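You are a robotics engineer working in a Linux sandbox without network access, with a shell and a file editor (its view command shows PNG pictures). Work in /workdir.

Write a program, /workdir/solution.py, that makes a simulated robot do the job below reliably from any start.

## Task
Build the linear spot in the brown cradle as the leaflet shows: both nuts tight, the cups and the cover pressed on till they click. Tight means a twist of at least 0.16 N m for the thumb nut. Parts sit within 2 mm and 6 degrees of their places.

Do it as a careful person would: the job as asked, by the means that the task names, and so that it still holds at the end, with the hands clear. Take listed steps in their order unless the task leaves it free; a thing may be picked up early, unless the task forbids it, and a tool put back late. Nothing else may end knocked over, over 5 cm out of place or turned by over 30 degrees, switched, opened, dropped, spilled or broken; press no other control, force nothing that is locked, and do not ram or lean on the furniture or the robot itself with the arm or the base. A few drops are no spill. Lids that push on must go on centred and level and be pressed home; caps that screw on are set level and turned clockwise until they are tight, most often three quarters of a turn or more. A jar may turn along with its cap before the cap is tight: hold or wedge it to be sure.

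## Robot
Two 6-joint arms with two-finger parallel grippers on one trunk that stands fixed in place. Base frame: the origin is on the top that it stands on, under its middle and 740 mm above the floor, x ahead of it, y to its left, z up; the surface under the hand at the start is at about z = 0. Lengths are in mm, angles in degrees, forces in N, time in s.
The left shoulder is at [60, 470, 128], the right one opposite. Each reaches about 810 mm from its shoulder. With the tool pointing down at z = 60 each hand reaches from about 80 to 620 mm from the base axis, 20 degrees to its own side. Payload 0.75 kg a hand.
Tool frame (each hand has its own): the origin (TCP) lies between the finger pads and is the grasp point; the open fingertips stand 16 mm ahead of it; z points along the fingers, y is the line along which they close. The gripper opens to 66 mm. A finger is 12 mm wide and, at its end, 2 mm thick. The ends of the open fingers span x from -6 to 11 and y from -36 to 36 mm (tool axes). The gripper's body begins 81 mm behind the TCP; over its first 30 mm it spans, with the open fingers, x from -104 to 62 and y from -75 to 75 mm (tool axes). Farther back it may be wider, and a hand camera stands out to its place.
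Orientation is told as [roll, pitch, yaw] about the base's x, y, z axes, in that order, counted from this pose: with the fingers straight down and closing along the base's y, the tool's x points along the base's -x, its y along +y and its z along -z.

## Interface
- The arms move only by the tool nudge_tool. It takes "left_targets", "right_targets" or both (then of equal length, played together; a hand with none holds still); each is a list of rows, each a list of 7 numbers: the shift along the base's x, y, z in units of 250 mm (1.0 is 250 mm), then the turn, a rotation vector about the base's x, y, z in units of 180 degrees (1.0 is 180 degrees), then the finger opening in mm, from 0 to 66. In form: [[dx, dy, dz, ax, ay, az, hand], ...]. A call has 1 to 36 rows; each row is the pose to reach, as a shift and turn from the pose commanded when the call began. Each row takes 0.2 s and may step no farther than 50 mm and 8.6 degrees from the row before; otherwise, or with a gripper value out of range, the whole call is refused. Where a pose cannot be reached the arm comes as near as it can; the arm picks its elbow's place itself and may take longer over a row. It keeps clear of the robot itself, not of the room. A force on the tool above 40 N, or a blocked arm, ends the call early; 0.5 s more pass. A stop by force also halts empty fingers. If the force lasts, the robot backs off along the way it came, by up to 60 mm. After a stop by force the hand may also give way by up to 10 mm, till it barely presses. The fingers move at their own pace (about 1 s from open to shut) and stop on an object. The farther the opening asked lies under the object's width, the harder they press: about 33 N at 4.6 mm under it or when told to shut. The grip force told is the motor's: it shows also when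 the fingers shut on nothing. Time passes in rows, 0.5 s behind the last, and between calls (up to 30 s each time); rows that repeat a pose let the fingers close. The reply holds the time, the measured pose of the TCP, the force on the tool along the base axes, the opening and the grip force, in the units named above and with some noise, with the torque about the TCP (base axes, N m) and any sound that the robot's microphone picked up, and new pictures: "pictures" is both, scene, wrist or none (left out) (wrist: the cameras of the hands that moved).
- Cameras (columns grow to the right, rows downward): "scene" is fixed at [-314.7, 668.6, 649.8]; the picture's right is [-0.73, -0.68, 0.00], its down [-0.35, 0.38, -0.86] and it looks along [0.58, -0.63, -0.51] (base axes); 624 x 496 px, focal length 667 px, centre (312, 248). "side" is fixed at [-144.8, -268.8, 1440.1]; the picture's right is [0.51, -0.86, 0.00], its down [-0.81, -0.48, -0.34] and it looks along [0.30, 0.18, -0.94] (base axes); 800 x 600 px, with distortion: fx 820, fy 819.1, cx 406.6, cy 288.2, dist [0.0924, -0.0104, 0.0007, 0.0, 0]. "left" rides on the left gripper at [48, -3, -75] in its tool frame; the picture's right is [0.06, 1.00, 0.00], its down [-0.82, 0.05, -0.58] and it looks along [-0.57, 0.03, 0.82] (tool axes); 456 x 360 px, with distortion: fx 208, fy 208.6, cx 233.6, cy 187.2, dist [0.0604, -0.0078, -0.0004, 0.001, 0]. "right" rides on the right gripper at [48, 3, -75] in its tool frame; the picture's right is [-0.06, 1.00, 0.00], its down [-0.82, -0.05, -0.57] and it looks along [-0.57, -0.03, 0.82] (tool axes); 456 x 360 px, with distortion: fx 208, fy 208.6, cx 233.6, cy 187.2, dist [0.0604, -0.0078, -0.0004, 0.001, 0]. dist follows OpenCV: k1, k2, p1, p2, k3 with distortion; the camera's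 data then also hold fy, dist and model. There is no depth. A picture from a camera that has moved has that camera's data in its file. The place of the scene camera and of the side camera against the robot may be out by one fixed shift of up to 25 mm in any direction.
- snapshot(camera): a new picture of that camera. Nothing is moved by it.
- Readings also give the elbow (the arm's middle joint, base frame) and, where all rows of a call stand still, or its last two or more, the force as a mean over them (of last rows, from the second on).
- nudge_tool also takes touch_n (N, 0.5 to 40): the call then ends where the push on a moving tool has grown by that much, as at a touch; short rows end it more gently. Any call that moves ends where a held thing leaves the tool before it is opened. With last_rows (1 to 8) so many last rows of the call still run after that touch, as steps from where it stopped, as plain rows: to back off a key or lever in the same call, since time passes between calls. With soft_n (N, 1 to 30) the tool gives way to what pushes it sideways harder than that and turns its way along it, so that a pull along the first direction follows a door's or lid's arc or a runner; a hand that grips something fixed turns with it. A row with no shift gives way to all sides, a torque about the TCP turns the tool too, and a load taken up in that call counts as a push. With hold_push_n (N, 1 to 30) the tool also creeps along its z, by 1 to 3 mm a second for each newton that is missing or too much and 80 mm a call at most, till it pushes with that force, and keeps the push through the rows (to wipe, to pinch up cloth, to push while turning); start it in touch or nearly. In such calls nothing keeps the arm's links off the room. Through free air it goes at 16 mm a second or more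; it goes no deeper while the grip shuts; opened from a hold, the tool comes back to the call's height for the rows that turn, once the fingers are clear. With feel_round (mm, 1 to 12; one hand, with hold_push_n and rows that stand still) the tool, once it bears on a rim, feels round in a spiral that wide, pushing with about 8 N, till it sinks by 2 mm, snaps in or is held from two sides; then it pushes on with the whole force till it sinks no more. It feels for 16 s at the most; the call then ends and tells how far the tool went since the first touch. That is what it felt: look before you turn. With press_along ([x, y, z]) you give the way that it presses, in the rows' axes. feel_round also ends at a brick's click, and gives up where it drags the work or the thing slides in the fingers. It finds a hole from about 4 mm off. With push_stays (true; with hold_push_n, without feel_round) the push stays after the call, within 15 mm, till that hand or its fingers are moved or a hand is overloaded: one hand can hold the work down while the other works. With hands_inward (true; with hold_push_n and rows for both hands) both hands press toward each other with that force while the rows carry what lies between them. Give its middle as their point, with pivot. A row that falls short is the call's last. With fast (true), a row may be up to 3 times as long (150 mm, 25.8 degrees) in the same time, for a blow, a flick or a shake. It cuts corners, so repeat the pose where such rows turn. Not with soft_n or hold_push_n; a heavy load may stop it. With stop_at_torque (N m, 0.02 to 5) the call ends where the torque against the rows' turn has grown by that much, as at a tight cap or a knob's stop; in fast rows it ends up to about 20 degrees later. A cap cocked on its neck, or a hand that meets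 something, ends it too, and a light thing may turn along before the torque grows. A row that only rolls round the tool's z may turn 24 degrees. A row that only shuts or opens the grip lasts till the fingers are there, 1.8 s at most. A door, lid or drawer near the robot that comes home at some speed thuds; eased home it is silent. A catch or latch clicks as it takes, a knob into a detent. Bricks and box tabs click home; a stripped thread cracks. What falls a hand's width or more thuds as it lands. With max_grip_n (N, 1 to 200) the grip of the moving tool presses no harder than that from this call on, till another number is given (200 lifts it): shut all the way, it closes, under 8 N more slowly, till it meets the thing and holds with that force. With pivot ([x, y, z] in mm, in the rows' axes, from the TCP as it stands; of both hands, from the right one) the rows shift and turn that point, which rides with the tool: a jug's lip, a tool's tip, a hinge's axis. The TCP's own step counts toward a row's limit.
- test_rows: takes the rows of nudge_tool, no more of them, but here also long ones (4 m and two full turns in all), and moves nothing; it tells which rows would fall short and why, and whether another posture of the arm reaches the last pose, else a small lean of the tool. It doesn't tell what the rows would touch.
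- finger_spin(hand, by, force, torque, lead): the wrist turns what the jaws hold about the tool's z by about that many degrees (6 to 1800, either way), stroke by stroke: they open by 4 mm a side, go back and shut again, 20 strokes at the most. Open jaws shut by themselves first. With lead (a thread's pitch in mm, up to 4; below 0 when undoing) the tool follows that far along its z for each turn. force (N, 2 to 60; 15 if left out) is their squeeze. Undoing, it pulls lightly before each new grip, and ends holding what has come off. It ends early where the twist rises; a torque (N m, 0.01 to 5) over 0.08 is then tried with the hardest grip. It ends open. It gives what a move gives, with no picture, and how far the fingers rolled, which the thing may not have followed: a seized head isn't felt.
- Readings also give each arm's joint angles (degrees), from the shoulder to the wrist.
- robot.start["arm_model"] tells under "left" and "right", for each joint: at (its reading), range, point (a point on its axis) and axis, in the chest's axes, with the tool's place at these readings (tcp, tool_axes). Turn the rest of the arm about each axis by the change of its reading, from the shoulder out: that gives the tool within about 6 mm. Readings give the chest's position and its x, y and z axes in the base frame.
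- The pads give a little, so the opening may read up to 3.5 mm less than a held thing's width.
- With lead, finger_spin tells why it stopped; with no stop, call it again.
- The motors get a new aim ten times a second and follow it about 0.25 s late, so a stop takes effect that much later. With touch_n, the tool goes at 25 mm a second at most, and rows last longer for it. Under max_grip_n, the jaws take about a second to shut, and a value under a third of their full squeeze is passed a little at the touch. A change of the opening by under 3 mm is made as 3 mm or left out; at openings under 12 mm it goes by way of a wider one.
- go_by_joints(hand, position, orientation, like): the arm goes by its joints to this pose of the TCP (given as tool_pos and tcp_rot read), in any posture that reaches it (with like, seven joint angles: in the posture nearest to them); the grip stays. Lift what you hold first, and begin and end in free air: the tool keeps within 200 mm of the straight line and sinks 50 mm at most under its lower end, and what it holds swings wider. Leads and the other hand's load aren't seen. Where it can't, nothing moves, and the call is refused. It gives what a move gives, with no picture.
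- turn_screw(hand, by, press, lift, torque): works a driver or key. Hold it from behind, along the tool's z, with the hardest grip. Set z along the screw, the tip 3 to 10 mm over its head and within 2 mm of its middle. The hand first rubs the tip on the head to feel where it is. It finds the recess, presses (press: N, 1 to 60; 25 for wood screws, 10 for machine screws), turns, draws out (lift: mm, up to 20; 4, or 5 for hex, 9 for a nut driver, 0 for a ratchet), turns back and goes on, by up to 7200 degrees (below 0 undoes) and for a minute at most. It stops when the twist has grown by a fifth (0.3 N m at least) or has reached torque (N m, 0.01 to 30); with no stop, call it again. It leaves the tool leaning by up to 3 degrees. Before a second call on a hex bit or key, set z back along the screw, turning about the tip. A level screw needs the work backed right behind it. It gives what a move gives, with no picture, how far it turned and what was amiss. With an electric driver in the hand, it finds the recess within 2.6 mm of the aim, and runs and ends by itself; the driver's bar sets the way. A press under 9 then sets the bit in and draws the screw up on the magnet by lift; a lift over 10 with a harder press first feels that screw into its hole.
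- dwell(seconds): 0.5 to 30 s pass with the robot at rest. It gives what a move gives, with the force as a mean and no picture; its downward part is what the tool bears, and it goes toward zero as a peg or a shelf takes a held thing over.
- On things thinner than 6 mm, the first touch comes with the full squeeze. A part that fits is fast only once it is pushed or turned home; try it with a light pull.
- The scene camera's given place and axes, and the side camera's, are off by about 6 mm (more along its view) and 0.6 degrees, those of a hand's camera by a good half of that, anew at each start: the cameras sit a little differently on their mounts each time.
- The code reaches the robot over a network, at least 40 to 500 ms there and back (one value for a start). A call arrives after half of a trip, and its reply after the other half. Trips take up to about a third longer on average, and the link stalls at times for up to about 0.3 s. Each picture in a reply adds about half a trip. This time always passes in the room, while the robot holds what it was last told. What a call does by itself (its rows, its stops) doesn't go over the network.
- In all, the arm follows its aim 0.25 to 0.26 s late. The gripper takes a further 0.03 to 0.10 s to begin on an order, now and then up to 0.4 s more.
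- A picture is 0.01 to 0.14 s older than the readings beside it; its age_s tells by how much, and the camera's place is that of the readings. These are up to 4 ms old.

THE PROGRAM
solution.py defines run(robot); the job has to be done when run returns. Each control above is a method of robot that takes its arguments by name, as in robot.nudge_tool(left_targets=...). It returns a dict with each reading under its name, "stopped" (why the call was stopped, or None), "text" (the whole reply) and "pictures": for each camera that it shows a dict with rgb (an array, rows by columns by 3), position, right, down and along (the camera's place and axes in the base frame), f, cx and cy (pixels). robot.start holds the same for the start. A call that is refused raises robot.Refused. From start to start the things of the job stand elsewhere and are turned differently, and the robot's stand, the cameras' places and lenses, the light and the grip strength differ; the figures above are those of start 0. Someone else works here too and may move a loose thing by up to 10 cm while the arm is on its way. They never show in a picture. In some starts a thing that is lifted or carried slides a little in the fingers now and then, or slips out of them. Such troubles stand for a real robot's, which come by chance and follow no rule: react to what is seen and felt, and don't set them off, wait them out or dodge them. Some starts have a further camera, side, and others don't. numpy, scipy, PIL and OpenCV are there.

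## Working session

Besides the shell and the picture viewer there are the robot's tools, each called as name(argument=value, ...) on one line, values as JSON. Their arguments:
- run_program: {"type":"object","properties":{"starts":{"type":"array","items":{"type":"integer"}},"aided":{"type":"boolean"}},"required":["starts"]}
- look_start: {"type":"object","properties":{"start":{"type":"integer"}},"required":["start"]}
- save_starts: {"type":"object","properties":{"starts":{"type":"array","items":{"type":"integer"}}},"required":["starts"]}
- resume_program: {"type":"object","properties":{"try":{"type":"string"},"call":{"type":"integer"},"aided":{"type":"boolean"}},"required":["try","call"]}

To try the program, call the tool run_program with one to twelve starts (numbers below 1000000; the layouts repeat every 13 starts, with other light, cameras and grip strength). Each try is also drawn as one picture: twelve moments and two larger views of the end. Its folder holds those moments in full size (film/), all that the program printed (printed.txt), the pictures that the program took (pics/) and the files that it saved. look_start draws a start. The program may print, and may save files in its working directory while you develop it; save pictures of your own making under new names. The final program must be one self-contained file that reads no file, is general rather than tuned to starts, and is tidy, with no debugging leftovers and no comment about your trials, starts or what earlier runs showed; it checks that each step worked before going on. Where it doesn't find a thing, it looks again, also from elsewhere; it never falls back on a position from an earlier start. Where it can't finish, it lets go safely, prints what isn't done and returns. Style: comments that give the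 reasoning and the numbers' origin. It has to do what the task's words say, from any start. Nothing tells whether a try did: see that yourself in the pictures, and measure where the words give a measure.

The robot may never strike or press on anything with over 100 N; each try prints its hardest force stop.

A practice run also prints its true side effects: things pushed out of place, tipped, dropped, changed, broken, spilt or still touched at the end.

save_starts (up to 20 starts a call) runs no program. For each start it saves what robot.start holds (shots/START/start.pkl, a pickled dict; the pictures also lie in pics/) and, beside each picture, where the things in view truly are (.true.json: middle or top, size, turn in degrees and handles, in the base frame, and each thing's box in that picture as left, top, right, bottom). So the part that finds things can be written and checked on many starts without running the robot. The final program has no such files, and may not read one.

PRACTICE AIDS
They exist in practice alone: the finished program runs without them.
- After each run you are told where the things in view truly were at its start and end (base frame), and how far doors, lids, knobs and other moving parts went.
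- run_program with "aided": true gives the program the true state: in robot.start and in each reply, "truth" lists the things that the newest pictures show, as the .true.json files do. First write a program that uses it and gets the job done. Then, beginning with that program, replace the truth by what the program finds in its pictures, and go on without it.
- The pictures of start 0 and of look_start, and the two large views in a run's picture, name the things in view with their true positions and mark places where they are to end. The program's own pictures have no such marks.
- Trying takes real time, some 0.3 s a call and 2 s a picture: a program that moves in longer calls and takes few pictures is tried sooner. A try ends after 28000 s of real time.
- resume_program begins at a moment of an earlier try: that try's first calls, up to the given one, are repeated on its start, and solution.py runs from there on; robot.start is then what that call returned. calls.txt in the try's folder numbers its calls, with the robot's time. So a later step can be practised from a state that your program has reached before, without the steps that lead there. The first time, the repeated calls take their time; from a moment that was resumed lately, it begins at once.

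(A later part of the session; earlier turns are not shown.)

```bash
cd /workdir/dev/src; cat g_find.py h_plan.py
```

```text
# --------------------------------------------------------------------------------------
# Finding things: colour proposes places in a view from above, the fit of the edges decides.
# --------------------------------------------------------------------------------------
class TopView:
    CELL = 2.0

    def __init__(self, pictures, low=(-80, -660), high=(760, 660)):
        self.pictures = pictures
        self.grid = np.dstack(np.meshgrid(*map(np.arange, low, high, [self.CELL] * 2), indexing='ij'))

    def likeness(self, kind, height):
        """The pictures' mean on a level plane, with near and steep views counting most."""
        points = np.dstack([self.grid, np.full(self.grid.shape[:2], height)])
        total, weights = np.zeros(points.shape[:2]), np.full(points.shape[:2], 1e-4)
        for picture in self.pictures:
            near = np.linalg.norm(self.grid - picture.pose[:2, 3], axis=2) < 450
            if near.any():
                rows, columns = np.nonzero(near)
                window = np.s_[rows.min():rows.max() + 1, columns.min():columns.max() + 1]
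                local = carry(inverse(picture.pose), points[window])
                pixels = picture.project(local)
                weight = picture.shows(pixels) * ((picture.pose[2, 3] - height) * 200 / (local ** 2).sum(2)) ** 2
                total[window] += weight * picture.sample(pixels, picture.likeness(kind))
                weights[window] += weight
        return (total / weights).astype(np.float32)

    def peaks(self, image, length, width, count, is_round=False, allowed=True):
        """The best places for a patch that is filled, and empty for 8 mm around it."""
        half = int((math.hypot(length, width) / 2 + 12) / self.CELL)
        offsets = np.dstack(np.mgrid[-half:half + 1, -half:half + 1]) * self.CELL
        yaws = [0.0] if is_round else np.arange(0, 180, 3 if length > 100 else 15) * DEG
        best, best_yaw = np.full(image.shape, -1.0), np.zeros(image.shape)
        for yaw in yaws:
            local = np.abs(offsets @ turn('z', yaw)[:2, :2])
            out = np.linalg.norm(local, axis=2) - width / 2 if is_round else (local - (length / 2, width / 2)).max(2)
            inside, around = out < 0, (out > 2) & (out < 10)
            response = cv2.filter2D(image, -1, inside / inside.sum() - 0.8 * around / around.sum())
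            best_yaw[response > best] = yaw
            best = np.maximum(best, response)
        best *= allowed
        found = []
        for _ in range(count):
            at = np.unravel_index(best.argmax(), best.shape)
            if best[at] > 0.08:
                found.append((float(best[at]), lying(*self.grid[at], best_yaw[at])))
            best[np.linalg.norm(self.grid - self.grid[at], axis=2) < max(18, 0.6 * width)] = 0
        return found

    def cradle(self):
        """The plate's middle is 5 mm off the cradle's origin; its lettered side faces the robot."""
        for _, pose in self.peaks(self.likeness('cradle', PLATE_TOP), *SIZES['cradle'][:2], 1):
            return pose @ turn('z', math.pi * (pose[0, 1] > 0)) @ shift(0, -5)

    def leaflet(self):
        """Its lower edge is the only straight one of 420 mm with white behind and table before it."""
        white = cv2.morphologyEx(self.likeness('cover', LEAFLET_FOOT), cv2.MORPH_CLOSE, disc(4))
        offsets = np.dstack(np.mgrid[-50:51, -115:116]) * self.CELL
        found = []
        for yaw in np.arange(-20, 21, 2) * DEG:
            x, y = np.moveaxis(offsets @ turn('z', yaw)[:2, :2], 2, 0)
            inside = (np.abs(y) < 211) & (x > 0) & (x < 20)
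            around = (np.abs(y) < 228) & (x > -16) & (x < 20) & ~inside
            response = cv2.filter2D(white, -1, inside / inside.sum() - around / around.sum())
            at = np.unravel_index(response.argmax(), response.shape)
            found.append((response[at], *self.grid[at], yaw))
        return lying(*max(found)[1:], LEAFLET_FOOT) @ turn('y', LEAFLET_LEAN)

    def parts(self, kind, count, known):
        """Up to so many parts of a kind, outside the known solids. Flat ones may lie on the rails
        or, tilted, half on them."""
        length, width, height = SIZES[kind]
        found = []
        for level in (0.0, 14.0) if kind in FLAT else (0.0,):
            image = self.likeness(kind, level + height * (0.6 if kind == 'cup' else 1))
            for colour, pose in self.peaks(image, length, width, count + 8, kind in ROUND):
                if known.distance(carry(pose, (0, 0, level + height * 0.6))) > min(width, height) * 0.3:
                    thing = self.fitted(kind, shift(0, 0, level) @ pose, known)
                    found.append((thing.score * min(1.0, colour / 0.4) ** 0.5, thing))
        things = []
        for merit, thing in sorted(found, key=lambda entry: -entry[0]):
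            if length > 100 and merit > 0.3 and not things:
                # Colour says little about the place along a long part.
                thing = max((self.fitted(kind, thing.pose @ shift(x), known) for x in range(-24, 25, 8)),
                            key=lambda other: other.score)
            apart = all(np.linalg.norm(thing.pose[:2, 3] - other.pose[:2, 3]) > 0.8 * width for other in things)
            if apart and len(things) < count and merit > 0.3 and thing.score > 0.62:
                things.append(thing)
        return things

    def fitted(self, kind, guess, known):
        views = views_of(self.pictures, guess)
        doubt = spread((4, 4, 5), (2, 4, 2)) if SIZES[kind][0] > 100 else spread((4, 4, 2), (1, 1, 10))
        fit = Fit(views, SHAPES[kind], guess, doubt, (7, 4, 2.5, 1.5), known)
        pose = loop_outward(views, fit.pose) if kind == 'clip' else fit.pose
        return Thing(kind, pose, fit.score * min(1.0, fit.count / 30))


def views_of(pictures, pose, count=7):
    """The nearest pictures that show a place, each with its camera's pose."""
    shown = [picture for picture in pictures
             if picture.shows(picture.project(carry(inverse(picture.pose) @ pose, [(-10, 0, 5), (10, 0, 5)]))).any()]
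    shown.sort(key=lambda picture: np.linalg.norm(picture.pose[:3, 3] - pose[:3, 3]))
    return [(picture, picture.pose) for picture in shown[:count]]


def loop_outward(views, pose):
    """A clip's body is the same both ways round. The wire shows as a line, dark or bright,
    against the table 2 mm to either side of it."""
    wires = np.array([[[(x, side * y, 2.0) for x in range(14, 31, 2)] for y in np.arange(3.5, 10.6, 0.5)] for side in (1, -1)])

    def contrast(guess):
        lines = [0.0]
        for picture, camera in views:
            for wire in wires:
                pixels = picture.project(carry(inverse(camera) @ guess, wire))
                seen = picture.shows(pixels).all(0) & ~SHAPES['clip'].hides(wire[7] + UP * 2, (inverse(guess) @ camera)[:3, 3])
                if seen.sum() > 3:
                    across = picture.sample(pixels).mean(2)[:, seen].mean(1)
                    one, middle, two = across[:-8], across[4:-4], across[8:]
                    lines.append(np.maximum(np.minimum(one, two) - middle, middle - np.maximum(one, two)).max())
        return np.mean(lines)

    return max(pose, pose @ turn('z', math.pi), key=contrast)


# --------------------------------------------------------------------------------------
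# Planning: what stands in the way, and how to reach, see and carry things past it.
# --------------------------------------------------------------------------------------
TIP = np.array([2.5, 0.0, 17.0])        # the middle of the fingers' ends, in the tool's axes
APPROACH = 30.0                         # the straight way down to a grasp, clear of a small part
# The mast, and each arm's foot plate and column, as the pictures show them.
ROBOT = Shape().solid(-55, 55, -55, 55, 0, 900, True)
for _y in (-470, 470):
    ROBOT.solid(-40, 160, _y - 100, _y + 100, 0, 22, True).solid(-20, 140, _y - 80, _y + 80, 0, 200, True)
# The height of the fingertips over a part's underside. They stay above what it is set on.
GRIP_HEIGHTS = {'sink': 14, 'bar': 0.8, 'strip': 0.0, 'carrier': 2, 'nut': 2.5, 'lens': 7.8, 'cup': 7, 'clip': 5, 'cover': 20}


def outline_balls(kind):
    """Points on a part's hull, for its way past other things."""
    length, width, height = SIZES[kind]
    ends = {'sink': (-135, 135), 'clip': (-6.4, 33)}.get(kind, (-length / 2, length / 2))
    along = np.linspace(*ends, 2 + int(length / 25))
    return np.array([(x, y, z, 0) for x in along for y in (-width / 2, width / 2) for z in (0, height)])


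def turns_of(kind):
    """The turns that leave a part as it is."""
    return [turn('z', angle * DEG) for angle in range(0, 360, 15 if kind in ROUND else 360 if kind == 'clip' else 180)]


def grasps_of(thing, to_fit):
    """Tool poses in the part's frame, each with a cost. The pads stay upright; the tool leans only
    along them. Its tip's edge is level at 5 degrees. A nut to be fitted has to be on the roll axis."""
    kind, height = thing.kind, GRIP_HEIGHTS[thing.kind]
    if kind == 'nut' and to_fit:
        return [(0.0, hand_pose((0, 0, height + TIP[2]), 0.0))]
    if kind in ('bar', 'strip') and thing.pose[2, 3] > 5:
        height = -2.0
    offsets = (0, -15, 15, -30, 30) if SIZES[kind][0] > 100 else (0,)
    return [(abs(tilt - 5) / 12 + (offset / (12 if kind in ('sink', 'bar') else 20)) ** 2,
             shift(offset, 0, height + 0.07 * abs(tilt - 5)) @ hand_pose((0, 0, 0), heading, tilt * DEG) @ shift(-TIP))
            for tilt in (-19, -11, -3, 5, 13, 21, 29) for offset in offsets
            for heading in ((0.0, math.pi) if kind == 'clip' else (0.0,))]


class Transfer:
    """One arm's way to take a part from one pose to another without letting go."""

    def __init__(self, cost, arm, grasp, source, goal, gap):
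        self.cost, self.arm, self.grasp, self.source, self.goal, self.gap = cost, arm, grasp, source, goal, gap


class Room:
    def __init__(self, arms):
        self.arms = arms
        self.fixed, self.built, self.loose = [], [], []

    def things(self, without=None):
        return [thing for thing in self.fixed + self.built + self.loose if thing is not without]

    def solids(self, without=None):
        shape = gather(self.things(without)).join(ROBOT, weight=0)
        for cradle in self.fixed[:1]:
            shape.join(Shape().solid(-145, 145, -40, 50, 0, PLATE_TOP), cradle.pose, 0)
        return shape

    @staticmethod
    def clearance(solids, poses, balls, others=None):
        """For each tool pose, the least gap from its balls to the solids and to the other balls."""
        poses = np.array(poses)
        centres = np.einsum('nij,mj->nmi', poses[:, :3, :3], balls[:, :3]) + poses[:, None, :3, 3]
        gaps = solids.distance(centres)
        for *centre, radius in () if others is None else others:
            gaps = np.minimum(gaps, np.linalg.norm(centres - centre, axis=2) - radius - 15)
        return (gaps - balls[:, 3]).min(1)

    @staticmethod
    def balls_of(arm):
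        frames = arm.chain(arm.angles)
        balls = hand_balls(arm.opening) if arm.held is None else np.vstack([hand_balls(arm.width), arm.held_balls()])
        return np.vstack([moved(frames[-1], balls), arm_balls(frames)[3:]])

    def best_turns(self, arm, thing, grasps, pose, gaps, rise):
        """For each grasp, the cheapest of the part's equal turns at a pose: cost, pose, finger gap."""
        solids = self.solids(thing)
        options = [(index, pose @ spin) for index in range(len(grasps)) for spin in turns_of(thing.kind)]
        strains = [max(arm.strain(shift(0, 0, z) @ at @ grasps[index][1], 2) for z in (0, rise)) for index, at in options]
        options = [(strain, *option) for strain, option in zip(strains, options) if strain < math.inf]
        best = [(math.inf, None, 0)] * len(grasps)
        for gap in gaps if options else ():
            tools = [at @ grasps[index][1] for _, index, at in options]
            balls = hand_balls(SIZES[thing.kind][1] + 2 * gap)
            fingers = self.clearance(solids, tools, balls[balls[:, 3] == 0])
            body = self.clearance(solids, tools, balls[balls[:, 3] > 0])
            for (strain, index, at), finger, bulk in zip(options, fingers, body):
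                cost = strain + (gaps[0] - gap) / 3 + max(0, 7 - finger) ** 2 / 10 + max(0, 25 - bulk) ** 2 / 50
                if finger > -1.0 and bulk > 6 and cost < best[index][0]:
                    best[index] = (cost, at, gap)
        return best

    def transfers(self, things, goals, rise, to_fit=True):
        """The cheapest direct transfer, or None, for each part (rows) and goal (columns)."""
        table = [[None] * len(goals) for _ in things]
        for arm in self.arms:
            grasps = grasps_of(things[0], to_fit)
            places = [self.best_turns(arm, things[0], grasps, goal, (3.0,), rise) for goal in goals]
            for row, thing in zip(table, things):
                picks = self.best_turns(arm, thing, grasps, thing.pose, (9.0, 6.0, 3.5), APPROACH)
                for column, place in enumerate(places):
                    for (extra, grasp), (pick_cost, source, gap), (cost, goal, _) in zip(grasps, picks, place):
                        cost = extra + pick_cost + 1.5 * cost
                        if cost < (row[column].cost if row[column] else math.inf):
                            row[column] = Transfer(cost, arm, grasp, source, goal, gap)
        return table

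    def free_spots(self, thing):
        """Places on the table with room round the part, nearest first to both shoulders."""
        solids, outline = self.solids(thing), outline_balls(thing.kind) + (0, 0, 0, 0)
        spots = [lying(x, y, yaw * DEG) for x in range(100, 480, 15) for y in range(-450, 451, 15)
                 for yaw in ((0,) if thing.kind in ROUND else range(0, 360, 45))]
        gaps = self.clearance(solids, spots, outline)
        costs = [max(np.linalg.norm(spot[:2, 3] - arm.shoulder[:2]) for arm in self.arms) + 6 * max(0, 35 - gap)
                 for spot, gap in zip(spots, gaps)]
        return [spots[index] for index in np.argsort(costs) if gaps[index] > 15]

    def detour(self, thing, goal, rise):
        """A transfer to a place on the table from which a direct one is possible."""
        tried = []
        for spot in self.free_spots(thing):
            if len(tried) < 40 and all(np.abs(spot - other).max() > 0.1 and (
                    np.linalg.norm(spot[:2, 3] - other[:2, 3]) > 40 or abs(wrap(yaw_of(spot) - yaw_of(other))) > 0.1) for other in tried):
                tried.append(spot)
        there = self.transfers([thing], tried, APPROACH, False)[0]
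        onward = self.transfers([Thing(thing.kind, spot) for spot in tried], [goal], rise)
        options = [(first.cost + second.cost, index) for index, (first, (second,)) in enumerate(zip(there, onward)) if first and second]
        if not options:
            raise Trouble('neither arm can bring the %s to its place' % thing.kind)
        return there[min(options)[1]]

    def route(self, arm, goal, opening):
        """Poses from where the hand is to a goal: up, across and down. The way is as low as the
        things allow, so that what slips out does not fall far."""
        balls = hand_balls(max(opening, arm.width))
        if arm.held is not None:
            balls = np.vstack([hand_balls(arm.width), arm.held_balls()])
        solids, others, start = self.solids(arm.held), self.balls_of(arm.other), arm.tool
        ends = self.clearance(solids, [start, goal], balls, others)
        depth = start[2, 3] - moved(start, balls)[:, 2].min()
        best = (-math.inf, None)
        for height in (28, 48, 70, 95, 125, 160, 200):
            up, over = arm.raised(start, height + depth), arm.raised(goal, height + depth)
            middle = (arm.polar(up) + arm.polar(over)) / 2
            for radius in (None, 400, 300):
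                stops = [up, over] if radius is None else [up, arm.from_polar(np.r_[middle[0], radius, middle[2:]]), over]
                across = [pose for a, b in zip(stops, stops[1:]) for pose in arm.path(b, a, 12)]
                legs = (arm.path(up, start, 12), across, arm.path(goal, over, 12))
                if any(arm.strain(pose, -3) == math.inf for leg in legs for pose in leg[::2]):
                    continue
                needed = (min(10, ends[0] - 2), min(10, ends.max()), min(10, ends[1] - 2))
                margin = min(self.clearance(solids, leg, balls, others).min() - need for leg, need in zip(legs, needed))
                if margin > best[0]:
                    stops = [start, *stops, goal]
                    best = (margin, [pose for a, b in zip(stops, stops[1:]) if np.abs(a - b).max() > 0.01
                                     for pose in arm.path(b, a)])
                if margin >= 0:
                    return best[1]
        if best[0] < -6:
            raise Trouble('no free way for the %s arm' % arm.side)
        return best[1]

    def viewpoint(self, arm, target, ways, distance, others=None, seed=0):
        """A tool pose from which the camera sees a point, clear of its own fingers and the other
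        hand, as nearly as can be from one of the given directions and at the given distance."""
        others = self.balls_of(arm.other) if others is None else others
        random, options = np.random.default_rng(seed), []
        for _ in range(2500):
            way = unit(ways[random.integers(len(ways))])
            toward = unit(way + random.normal(0, 0.25, 3))
            away = distance * random.uniform(0.9, 1.5)
            tilt, swing = random.uniform(-15, 45) * DEG, random.uniform(-math.pi, math.pi)
            tool = hand_pose((0, 0, 0), swing, tilt)
            camera = tool @ arm.camera_on_tool()
            x, y, z = -toward @ camera[:3, :3]
            # The part of the picture above the fingers, with a margin for the target's size.
            if z > 0 and abs(x / z) < 0.6 and -0.6 < y / z < -0.28:
                tool[:3, 3] = target + toward * away - camera[:3, 3]
                sight = target + toward * np.linspace(25, away, 12)[:, None]
                hidden = (np.linalg.norm(sight[:, None] - others[:, :3], axis=2) < others[:, 3] + 6).any()
                cost = arm.strain(tool, 3) / 3 + 12 * (1 - way @ toward) + 4 * (away / distance - 1) + abs(x / z)
                if tool[2, 3] > 62 and cost < math.inf and not hidden:
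                    options.append((cost, tool))
        options.sort(key=lambda option: option[0])
        gaps = self.clearance(self.solids(), [tool for _, tool in options], hand_balls(66), others) if options else ()
        return next((tool for (_, tool), gap in zip(options, gaps) if gap > 14), None)
```

```bash
cd /workdir/dev; cat src/i_job.py; cat x7.py x9.py rec.py
```

```text
# --------------------------------------------------------------------------------------
# The job.
# --------------------------------------------------------------------------------------
# In the leaflet's order: the places along the cradle, the height of the seated underside, and
# the height of the underside when the part first meets what guides it.
STEPS = {'sink': ((0,), 10.0, 18.0), 'bar': ((0,), 40.0, 64.0), 'strip': ((0,), 44.0, 64.0),
         'carrier': ((0,), 45.6, 64.0), 'nut': (STUDS, 53.6, 64.0), 'lens': (CELLS, 47.6, 53.6),
         'cup': (CELLS, 53.6, 62.6), 'clip': (TABS, 24.0, 39.5), 'cover': ((0,), 37.0, 74.0)}
LOADS = {'sink': 3.0, 'bar': 2.0, 'carrier': 0.4, 'cover': 0.6}         # N, from the arm's sag
HOVER = 6.0
# Radius about the shoulder, tilt and azimuths whose pictures cover an arm's half of the table.
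SURVEY = ((235, 0, (15, -35, -85)), (390, 0, (-75, -35, 5)), (470, 15, (-5, -35, -65)))


def note(*words):
    print(*words)


def gap_of(a, b):
    twist = to_twist(inverse(b) @ a)
    return np.r_[twist[:3], twist[3:] / DEG]


class Job:
    def __init__(self, robot):
        self.link = Link(robot)
        self.arms = [Arm(self.link, side) for side in ('left', 'right')]
        self.arms[0].other, self.arms[1].other = self.arms[::-1]
        self.room = Room(self.arms)

    @property
    def cradle(self):
        return self.room.fixed[0].pose

    # ---- Moving about ----
    @staticmethod
    def parking(arm):
        return arm.from_polar([0, 250, 190, 0, 0, 0])

    def travel(self, arm, goal, opening=None):
        if arm.lost:
            arm.reset(shift(0, 0, 5) @ arm.tool)
        arm.follow(self.room.route(arm, goal, opening or arm.opening), opening)

    def park(self, arm):
        if np.linalg.norm(arm.tool[:3, 3] - self.parking(arm)[:3, 3]) > 20:
            self.travel(arm, self.parking(arm))

    # ---- Looking ----
    def sweep(self, arm):
        """At 200 mm the hand passes over everything, the leaflet included."""
        pictures = []
        for radius, tilt, azimuths in SURVEY:
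            for azimuth in np.array(azimuths) * DEG * arm.sign:
                place = arm.shoulder[:2] + radius * np.array([math.cos(azimuth), math.sin(azimuth)])
                self.travel(arm, hand_pose((*place, 200), azimuth, tilt * DEG), 66)
                pictures.append(arm.look())
        self.park(arm)
        return pictures

    def study_cradle(self, arm, seed):
        """Pictures of the cradle with the wrist bent many ways, which tells its joints' errors apart."""
        random, poses, solids = np.random.default_rng(seed), [], self.room.solids()
        for _ in range(3000):
            tool = hand_pose((0, 0, 0), -arm.sign * random.uniform(-50, 170) * DEG,
                             random.uniform(-10, 35) * DEG, random.uniform(-20, 20) * DEG)
            target = carry(self.cradle, (arm.sign * np.sign(self.cradle[1, 0]) * random.uniform(0, 100), 15, PLATE_TOP))
            tool[:3, 3] = target - carry(tool @ arm.mount, unit((0, -0.35, 1)) * random.uniform(160, 240))
            # Uncalibrated, the hand may be 25 mm off, and the tallest part has 54.
            if (len(poses) < 10 and tool[2, 3] > 95 and arm.strain(tool, 6) < math.inf
                    and self.room.clearance(solids, [tool], hand_balls(66))[0] > 50):
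                poses.append(tool)
        pictures = []
        for tool in sorted(poses, key=lambda pose: arm.polar(pose)[5]):
            self.travel(arm, tool)
            pictures.append(arm.look())
        self.park(arm)
        return pictures

    def survey(self):
        for arm in self.arms:
            arm.reset(self.parking(arm))
        pictures = []
        for arm in self.arms:
            own = self.sweep(arm)
            arm.table_colour = np.median([np.median(picture.rgb[picture.clear], 0) for picture in own], 0)
            pictures += own
        top = TopView(pictures)
        cradle, leaflet = Thing('cradle', top.cradle()), Thing('leaflet', top.leaflet())
        self.room.fixed = [cradle, leaflet]
        for seed, arm in enumerate(self.arms):
            pictures += self.study_cradle(arm, seed)
        score = calibrate(self.arms, pictures, cradle)
        top = TopView(pictures)
        leaflet.pose = Fit(views_of(pictures, leaflet.pose, 20), leaflet.shape, top.leaflet(), spread(5, 2), (7, 4, 2)).pose
        rails = Thing('rails', cradle.pose)
        self.room.fixed.append(rails)
        # The distinct ones go first and rule out their places for the others.
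        for kind in ('strip', 'bar', 'cover', 'carrier', 'sink', 'nut', 'clip', 'cup', 'lens'):
            self.room.loose += top.parts(kind, len(STEPS[kind][0]), self.room.solids())
        sightings = [(picture, cradle, cradle.shape) for picture in pictures]
        for thing in self.room.loose:
            if thing.kind not in ('bar', 'strip', 'sink') and abs(thing.pose[2, 3]) < 6:
                thing.pose = lying(*thing.pose[:2, 3], yaw_of(thing.pose))
                sightings += [(picture, thing, thing.shape) for picture, _ in views_of(pictures, thing.pose)]
        note('calibration', round(score, 2), round(adjust(self.arms, sightings, (4, 2.5, 1.5, 1.5)), 2), cradle.pose[:2, 3],
             [(thing.kind, round(thing.score, 2)) for thing in self.room.loose if thing.score < 0.8], len(self.room.loose))
        rails.pose = cradle.pose
        for thing in self.room.loose:
            thing.pose = Fit(views_of(pictures, thing.pose), thing.shape, thing.pose, spread(2, 1), (3, 1.5, 1.5)).pose

    def steadied(self, picture, near):
        """A camera's pose, corrected by where the picture shows the cradle and what is built on it."""
        frame = shift(near)
        shape = Shape().join(gather(self.room.fixed[:1] + self.room.built, 1.0), inverse(frame))
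        cover = gather(self.room.loose)
        fit = Fit([(picture, picture.pose)], shape, frame, spread(0.4, 0.12), (2.5, 1.5, 1.5), cover)
        note('   steadied', picture.arm.side, gap_of(fit.pose, frame), round(fit.score, 2), round(fit.count))
        return picture, frame @ inverse(fit.pose) @ picture.pose

    # ---- Taking ----
    def take(self, thing, transfer):
        arm, width = transfer.arm, SIZES[thing.kind][1]
        thing.pose = transfer.source
        self.park(arm.other)
        self.travel(arm, shift(0, 0, APPROACH) @ thing.pose @ transfer.grasp, min(66, width + 30))
        self.refit(thing, arm.look(), spread((1.5, 1.5, 0.5), (0.5, 0.5, 2)))
        tool = thing.pose @ transfer.grasp
        arm.grip(width + 2 * transfer.gap)
        arm.go(shift(0, 0, 6) @ tool, step=10)
        self.refit(thing, arm.look(), spread((0.7, 0.7, 0.4), (0.4, 0.4, 1)))
        tool = thing.pose @ transfer.grasp
        arm.settle(tool, TIP, 1.0, 2 * DEG)
        arm.lower(tool, TIP, -1.5 * (carry(tool, TIP)[2] < 1.2), 2.0)
        arm.relax()
        note('  at grasp', gap_of(arm.tool, tool))
        arm.grip(0)
        note('  width', arm.width)
        if abs(arm.width - width + 1.2) > 3.2:
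            raise Trouble('the fingers did not close on the ' + thing.kind)
        arm.held, arm.hold, arm.load = thing, inverse(arm.tool) @ thing.pose, LOADS.get(thing.kind, 0.1)
        self.in_hand(arm, spread((0.5, 2, 0.5), (1, 0.5, 2)))
        tool = shift(0, 0, APPROACH) @ arm.tool
        arm.go(tool, step=10)
        note('  lifted', (arm.angles - arm.angles_for(tool)) / DEG)
        self.in_hand(arm, spread(0.7, 1))

    def refit(self, thing, picture, doubt):
        fit = Fit([(picture, picture.pose)], thing.shape, thing.pose, doubt, cover=gather(self.room.things(thing)))
        note('  refit', thing.kind, gap_of(fit.pose, thing.pose), round(fit.score, 2), round(fit.count))
        if fit.score < 0.55:
            raise Trouble('the %s is not where it was' % thing.kind)
        thing.pose = fit.pose

    def in_hand(self, arm, doubt):
        picture = arm.look()
        fit = Fit([(picture, arm.camera_on_tool())], arm.held.shape, arm.hold, doubt, (4, 2, 1.5))
        note('  in hand', gap_of(fit.pose, arm.hold), round(fit.score, 2), round(fit.count), arm.width)
        arm.hold = fit.pose
        arm.held.pose = picture.tool @ arm.hold

    # ---- Placing ----
    def watch(self, arm, goal, depth):
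        """Brings the other camera to where it sees the part from the side and from above."""
        thing, watcher = arm.held, arm.other
        reach = 95 * (SIZES[thing.kind][0] > 100)
        target = carry(goal, (reach * np.sign(goal[1, 0]) * watcher.sign, 0, depth + SIZES[thing.kind][2] / 2))
        across = self.cradle[:3, 1]
        others = np.vstack([self.room.balls_of(arm) + (0, 0, z, 0) for z in (-depth, 0, APPROACH)])
        tool = self.room.viewpoint(watcher, target, (across + UP, -across + UP), 135, others)
        if tool is not None:
            self.travel(watcher, tool, 66)
            note('  watch', watcher.pose_note() if 0 else (tool @ watcher.camera_on_tool())[:3, 3] - target)
        return tool is not None

    def measure(self, arm, goal, doubt, watched):
        """Finds the held part against the assembly, and so how the hand in effect holds it."""
        thing = arm.held
        pictures = [camera.look() for camera in ([arm.other] if watched else []) + [arm]]
        thing.pose = pictures[-1].tool @ arm.hold
        views = [self.steadied(picture, goal[:3, 3]) for picture in pictures]
        cover = gather(self.room.things(thing))
        for view in views:
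            fit = Fit([view], thing.shape, thing.pose, doubt, (5, 3, 1.5), cover)
            note('   alone', gap_of(fit.pose, thing.pose), round(fit.score, 2), round(fit.count))
        fit = Fit(views, thing.shape, thing.pose, doubt, (5, 3, 1.5, 1.5), cover)
        note('  measured', gap_of(fit.pose, thing.pose), round(fit.score, 2), 'off', gap_of(fit.pose, goal))
        thing.pose, arm.hold = fit.pose, inverse(pictures[-1].tool) @ fit.pose

    def line_up(self, arm, meet, watched):
        """Leaves the part hovering so that the shoulder lowers it straight onto its guides."""
        twist = (0.25 if SIZES[arm.held.kind][0] > 100 else 1.5) * DEG
        arm.go(shift(0, 0, HOVER) @ meet @ inverse(arm.hold), step=6)
        for doubt, within in ((spread((2.5, 1, 1), 1), 0.9), (spread(0.4, 0.4), 0.45)):
            self.measure(arm, meet, doubt, watched)
            arm.settle(meet @ inverse(arm.hold), arm.hold[:3, 3], within, twist)
            note('  settled', self.link.robot.n, arm.offset(meet @ inverse(arm.hold), arm.hold[:3, 3])[0] / (1, 1, DEG))

    def lower_part(self, arm, place, height, force=4.0, sway=SWAY):
        """Gives the height of the held part over a place, after lowering it toward a height."""
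        reached = arm.lower(place @ inverse(arm.hold), arm.hold[:3, 3], height, force, sway)
        note('  lowered to', height, self.link.robot.n, gap_of(arm.tool @ arm.hold, place), self.link.reply[arm.side + '_wrist_force'])
        return reached

    def release(self, arm, thing, rise=APPROACH):
        thing.pose, arm.held, arm.load = arm.tool @ arm.hold, None, 0.0
        arm.relax()
        arm.grip(SIZES[thing.kind][1] + 7)
        arm.go(shift(0, 0, rise) @ arm.tool, step=8)

    def set_down(self, arm, spot):
        thing = arm.held
        self.travel(arm, shift(0, 0, 15) @ spot @ inverse(arm.hold))
        self.in_hand(arm, spread(1, 1.5))
        arm.go(shift(0, 0, 4) @ spot @ inverse(arm.hold), step=5)
        self.lower_part(arm, spot, -1.5, 2.0, 0.0)
        self.release(arm, thing)
        thing.pose = lying(*thing.pose[:2, 3], yaw_of(thing.pose))

    def regrip(self, arm, seat, roll):
        """Takes a nut anew, with the wrist rolled back and the fingertips 6 mm over the nut's seat."""
        arm.grip(SIZES['nut'][1] + 9)
        if arm.lost:
            arm.go(shift(0, 0, APPROACH) @ arm.tool, step=8)
            arm.reset(arm.tool)
        tool = hand_pose(carry(seat, (0, 0, 6 + TIP[2])), 0.0)
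        tool = tool @ turn('z', roll - arm.angles_for(tool)[5])
        arm.roll(roll, 22 * DEG)
        if np.linalg.norm(arm.tool[:3, 3] - tool[:3, 3]) > 2.0:
            arm.go(shift(0, 0, max(0.0, arm.tool[2, 3] - tool[2, 3] - 15)) @ tool, step=8)
            arm.settle(tool, np.zeros(3), 1.0, 5 * DEG)
            arm.lower(tool, np.zeros(3))
            arm.relax()
        note('   regrip', arm.tool[:3, 3] - tool[:3, 3])
        if abs(arm.grip(0) - SIZES['nut'][1]) > 3:
            raise Trouble('the nut is not between the fingers')

    def screw_down(self, arm, seat):
        """About six turns of 1 mm. Free, the wrist reads up to 0.13 N m, all of it its own friction.
        The pads slip at 0.3 N m, and would walk off the nut if they went on slipping."""
        arm.held, arm.load = None, 0.0
        for _ in range(18):
            try:
                arm.roll(120 * DEG, 7.5 * DEG, stop_at_torque=0.1)
            except Trouble:
                self.regrip(arm, seat, 0.0)
                torques = [arm.roll(angle * DEG, 1.5 * DEG) for angle in (3, 6, 9, 12)]
                note('   torques', torques)
                if max(torques) > 0.24:
                    return
            else:
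                arm.relax()
                self.regrip(arm, seat, -120 * DEG)
        raise Trouble('the nut does not get tight')

    def press(self, top, opening, headings):
        """Presses with both fingertips on a place until it snaps. A leaning hand would bear on one
        side only, so the arm that can stand upright there does it."""
        options = [(arm.strain(shift(0, 0, APPROACH) @ tool, 2) + tilt, arm, tool)
                   for arm in self.arms for heading in headings for tilt in (3, 7, 11, 15)
                   for tool in [hand_pose(top, heading, tilt * DEG) @ shift(-TIP)]]
        _, arm, tool = min(options, key=lambda option: option[0])
        self.park(arm.other)
        self.travel(arm, shift(0, 0, APPROACH) @ tool, 66)
        picture, camera = self.steadied(arm.look(), top)
        tool = picture.pose @ inverse(camera) @ tool
        arm.go(shift(0, 0, 7) @ tool, opening, step=6)
        off = arm.settle(tool, TIP, 0.5, 5 * DEG)
        depth = -arm.lower(tool, TIP, -9, 3.0)
        note('  touch', arm.side, off, depth, gap_of(arm.tool, tool), arm.width, math.degrees(math.acos(-tool[2, 2])))
        arm.look()
        snapped = arm.push(TIP, 30)
        arm.look()
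        arm.grip(opening - 4)
        arm.go(shift(0, 0, APPROACH) @ arm.tool, step=8)
        return arm if snapped else None

    def inspect(self, arm, thing, goal, watched):
        arm.grip(66)
        thing.pose = goal
        views = [self.steadied(camera.look(), goal[:3, 3]) for camera in ([arm.other] if watched else []) + [arm]]
        fit = Fit(views, thing.shape, goal, spread(1.5, 1.5), (4, 2.5, 1.5), gather(self.room.things(thing)))
        note('  seat', gap_of(fit.pose, goal), round(fit.score, 2), round(fit.count))
        return fit

    def goals(self, kind):
        places, height, _ = STEPS[kind]
        base = self.cradle
        for thing in self.room.built:
            if thing.kind == 'sink' or (thing.kind == 'carrier' and kind in ('lens', 'cup')):
                base = lying(*thing.pose[:2, 3], yaw_of(thing.pose))
        goals = [base @ shift(x, 0, height) @ turn('z', math.pi * (x < 0)) for x in places]
        taken = [thing.pose[:2, 3] for thing in self.room.built if thing.kind == kind]
        return [goal for goal in goals if all(np.linalg.norm(goal[:2, 3] - place) > 12 for place in taken)]

    def choose(self, kind):
        """Pairs the loose parts with the free places so that few need a second hand."""
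        things, goals = [thing for thing in self.room.loose if thing.kind == kind], self.goals(kind)
        table = self.room.transfers(things, goals, STEPS[kind][2] - STEPS[kind][1] + HOVER + 12)
        costs = np.array([[min(transfer.cost, 40) if transfer else 50 for transfer in row] for row in table])
        row, column = min(zip(*linear_sum_assignment(costs)), key=lambda pair: costs[pair])
        return things[row], goals[column], table[row][column]
def pick(R,job,kind):
      for attempt in range(4):
        thing,goal,tr=job.choose(kind);direct=tr is not None
        if tr is None:
          t0=time.time();tr=job.room.detour(thing,goal,STEPS[kind][2]-STEPS[kind][1]+17);print('DETOUR',time.time()-t0)
        arm=tr.arm;print(kind,R.n,round(job.link.reply['t']),arm.side,tr.cost,thing.pose[:3,3],tr.goal[:3,3],'tilt',math.degrees(math.acos(-tr.grasp[2,2])),tr.gap)
        try: job.take(thing,tr)
        except Trouble as e:
          print(e);job.travel(arm,shift(0,0,120)@arm.tool,66);job.room.loose.remove(thing);job.room.loose+=TopView([arm.look()]).parts(kind,1,job.room.solids());continue
        if direct:return thing,tr.goal,arm
        job.set_down(arm,tr.goal)
def hover(job,arm,goal):
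      kind=arm.held.kind;d=STEPS[kind][2]-STEPS[kind][1];meet=shift(0,0,d)@goal
      job.travel(arm,shift(0,0,HOVER+12)@meet@inverse(arm.hold));job.in_hand(arm,spread(1,1.5));w=job.watch(arm,goal,d+HOVER);job.line_up(arm,meet,w);return w,meet
def done(R,job,arm,thing,goal,w,name):
      f=job.inspect(arm,thing,goal,w);thing.pose=lying(*f.pose[:2,3],yaw_of(f.pose),goal[2,3]);job.room.loose.remove(thing);job.room.built.append(thing)
      R.keep(name,job)
import time
def run(robot):
  R,(job,arm,thing,goal,w)=restore(robot,'026_start0','cup4_on')
  try:
    thing.pose=goal;arm=job.press(carry(goal,(0,0,21)),11,np.arange(0,360,15)*DEG);done(R,job,arm,thing,goal,False,'cup4')
    for k in range(2):
      R.tag=name=f'clip{k}';thing,goal,arm=pick(R,job,'clip');w,meet=hover(job,arm,goal);R.keep(name+'_hover',(job,arm,goal,w))
      job.lower_part(arm,meet,-5);job.lower_part(arm,meet,-17)
      arm.look();job.release(arm,thing);done(R,job,arm,thing,goal,w,name)
    R.tag=name='cover';thing,goal,arm=pick(R,job,'cover');w,meet=hover(job,arm,goal);R.keep(name+'_hover',(job,arm,goal,w))
  except Exception: print(traceback.format_exc())
  finally:R.save()
def run(robot):
  R,(job,arm,goal,w)=restore(robot,'036_start0','cover_hover');thing=arm.held
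  try:
    for z in (68,54,40):
      meet=shift(0,0,z-37)@goal
      job.line_up(arm,meet,w)
      job.lower_part(arm,meet,-4 if z>40 else -8);job.in_hand(arm,spread(.5,1.5))
    arm.other.look()
    job.release(arm,thing);f=job.inspect(arm,thing,goal,w);thing.pose=f.pose
    R.keep('on',(job,arm,thing,goal,w));push=Arm.push
    Arm.push=lambda s,p,m:push(s,p,39)
    y=yaw_of(thing.pose)
    arm=job.press(carry(thing.pose,(-16,0,38)),28,(y,y+math.pi));print(arm)
    arm=job.arms[1];f=job.inspect(arm,thing,goal,False)
  except Exception: print(traceback.format_exc())
  finally:R.save()
import pickle, time as _time, glob, numpy as np, traceback, io
np.set_printoptions(suppress=True, precision=2, linewidth=170)
class Rec:
    """Wraps the robot: logs every call, saves checkpoints."""
    def __init__(s, robot, base=0):
        s._r = robot; s.start = robot.start; s.Refused = robot.Refused; s.log = []; s.tag = ''; s.base = base; s.first = dict(robot.start)
    def __getattr__(s, name):
        if name.startswith('_'): raise AttributeError(name)
        f = getattr(s._r, name)
        def call(**kw):
            t = _time.time()
            try: rep = f(**kw)
            except s.Refused as e:
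                print('REFUSED', s.n, name, e); raise
            s.log.append((s.tag, name, kw, dict(rep), _time.time() - t))
            if rep.get('stopped'): print('STOP', s.n, s.tag, rep['stopped'])
            odd = {k: v for k, v in rep.items() if k not in s.first and k not in ('stopped', 'pictures', 'text') and 'allow a turn' not in k and 'mean force' not in k}
            if odd: print('  #', s.n, odd)
            return rep
        return call
    @property
    def n(s): return s.base + len(s.log)
    def save(s): pickle.dump((s.first, s.log, s.base), open('log.pkl', 'wb'))
    def keep(s, name, state):
        class P(pickle.Pickler):
            def persistent_id(self, o): return 'robot' if o is s else None
        with open(f'ck_{name}.pkl', 'wb') as f: P(f).dump((s.n, s.first, state))
        print('CHECKPOINT', name, s.n)
def restore(robot, run, name):
    R = Rec(robot)
    class U(pickle.Unpickler):
        def persistent_load(self, p): return R
    R.base, R.first, state = U(open(sorted(glob.glob(f'/workdir/runs/{run}*'))[0] + f'/ck_{name}.pkl', 'rb')).load()
    return R, state
```

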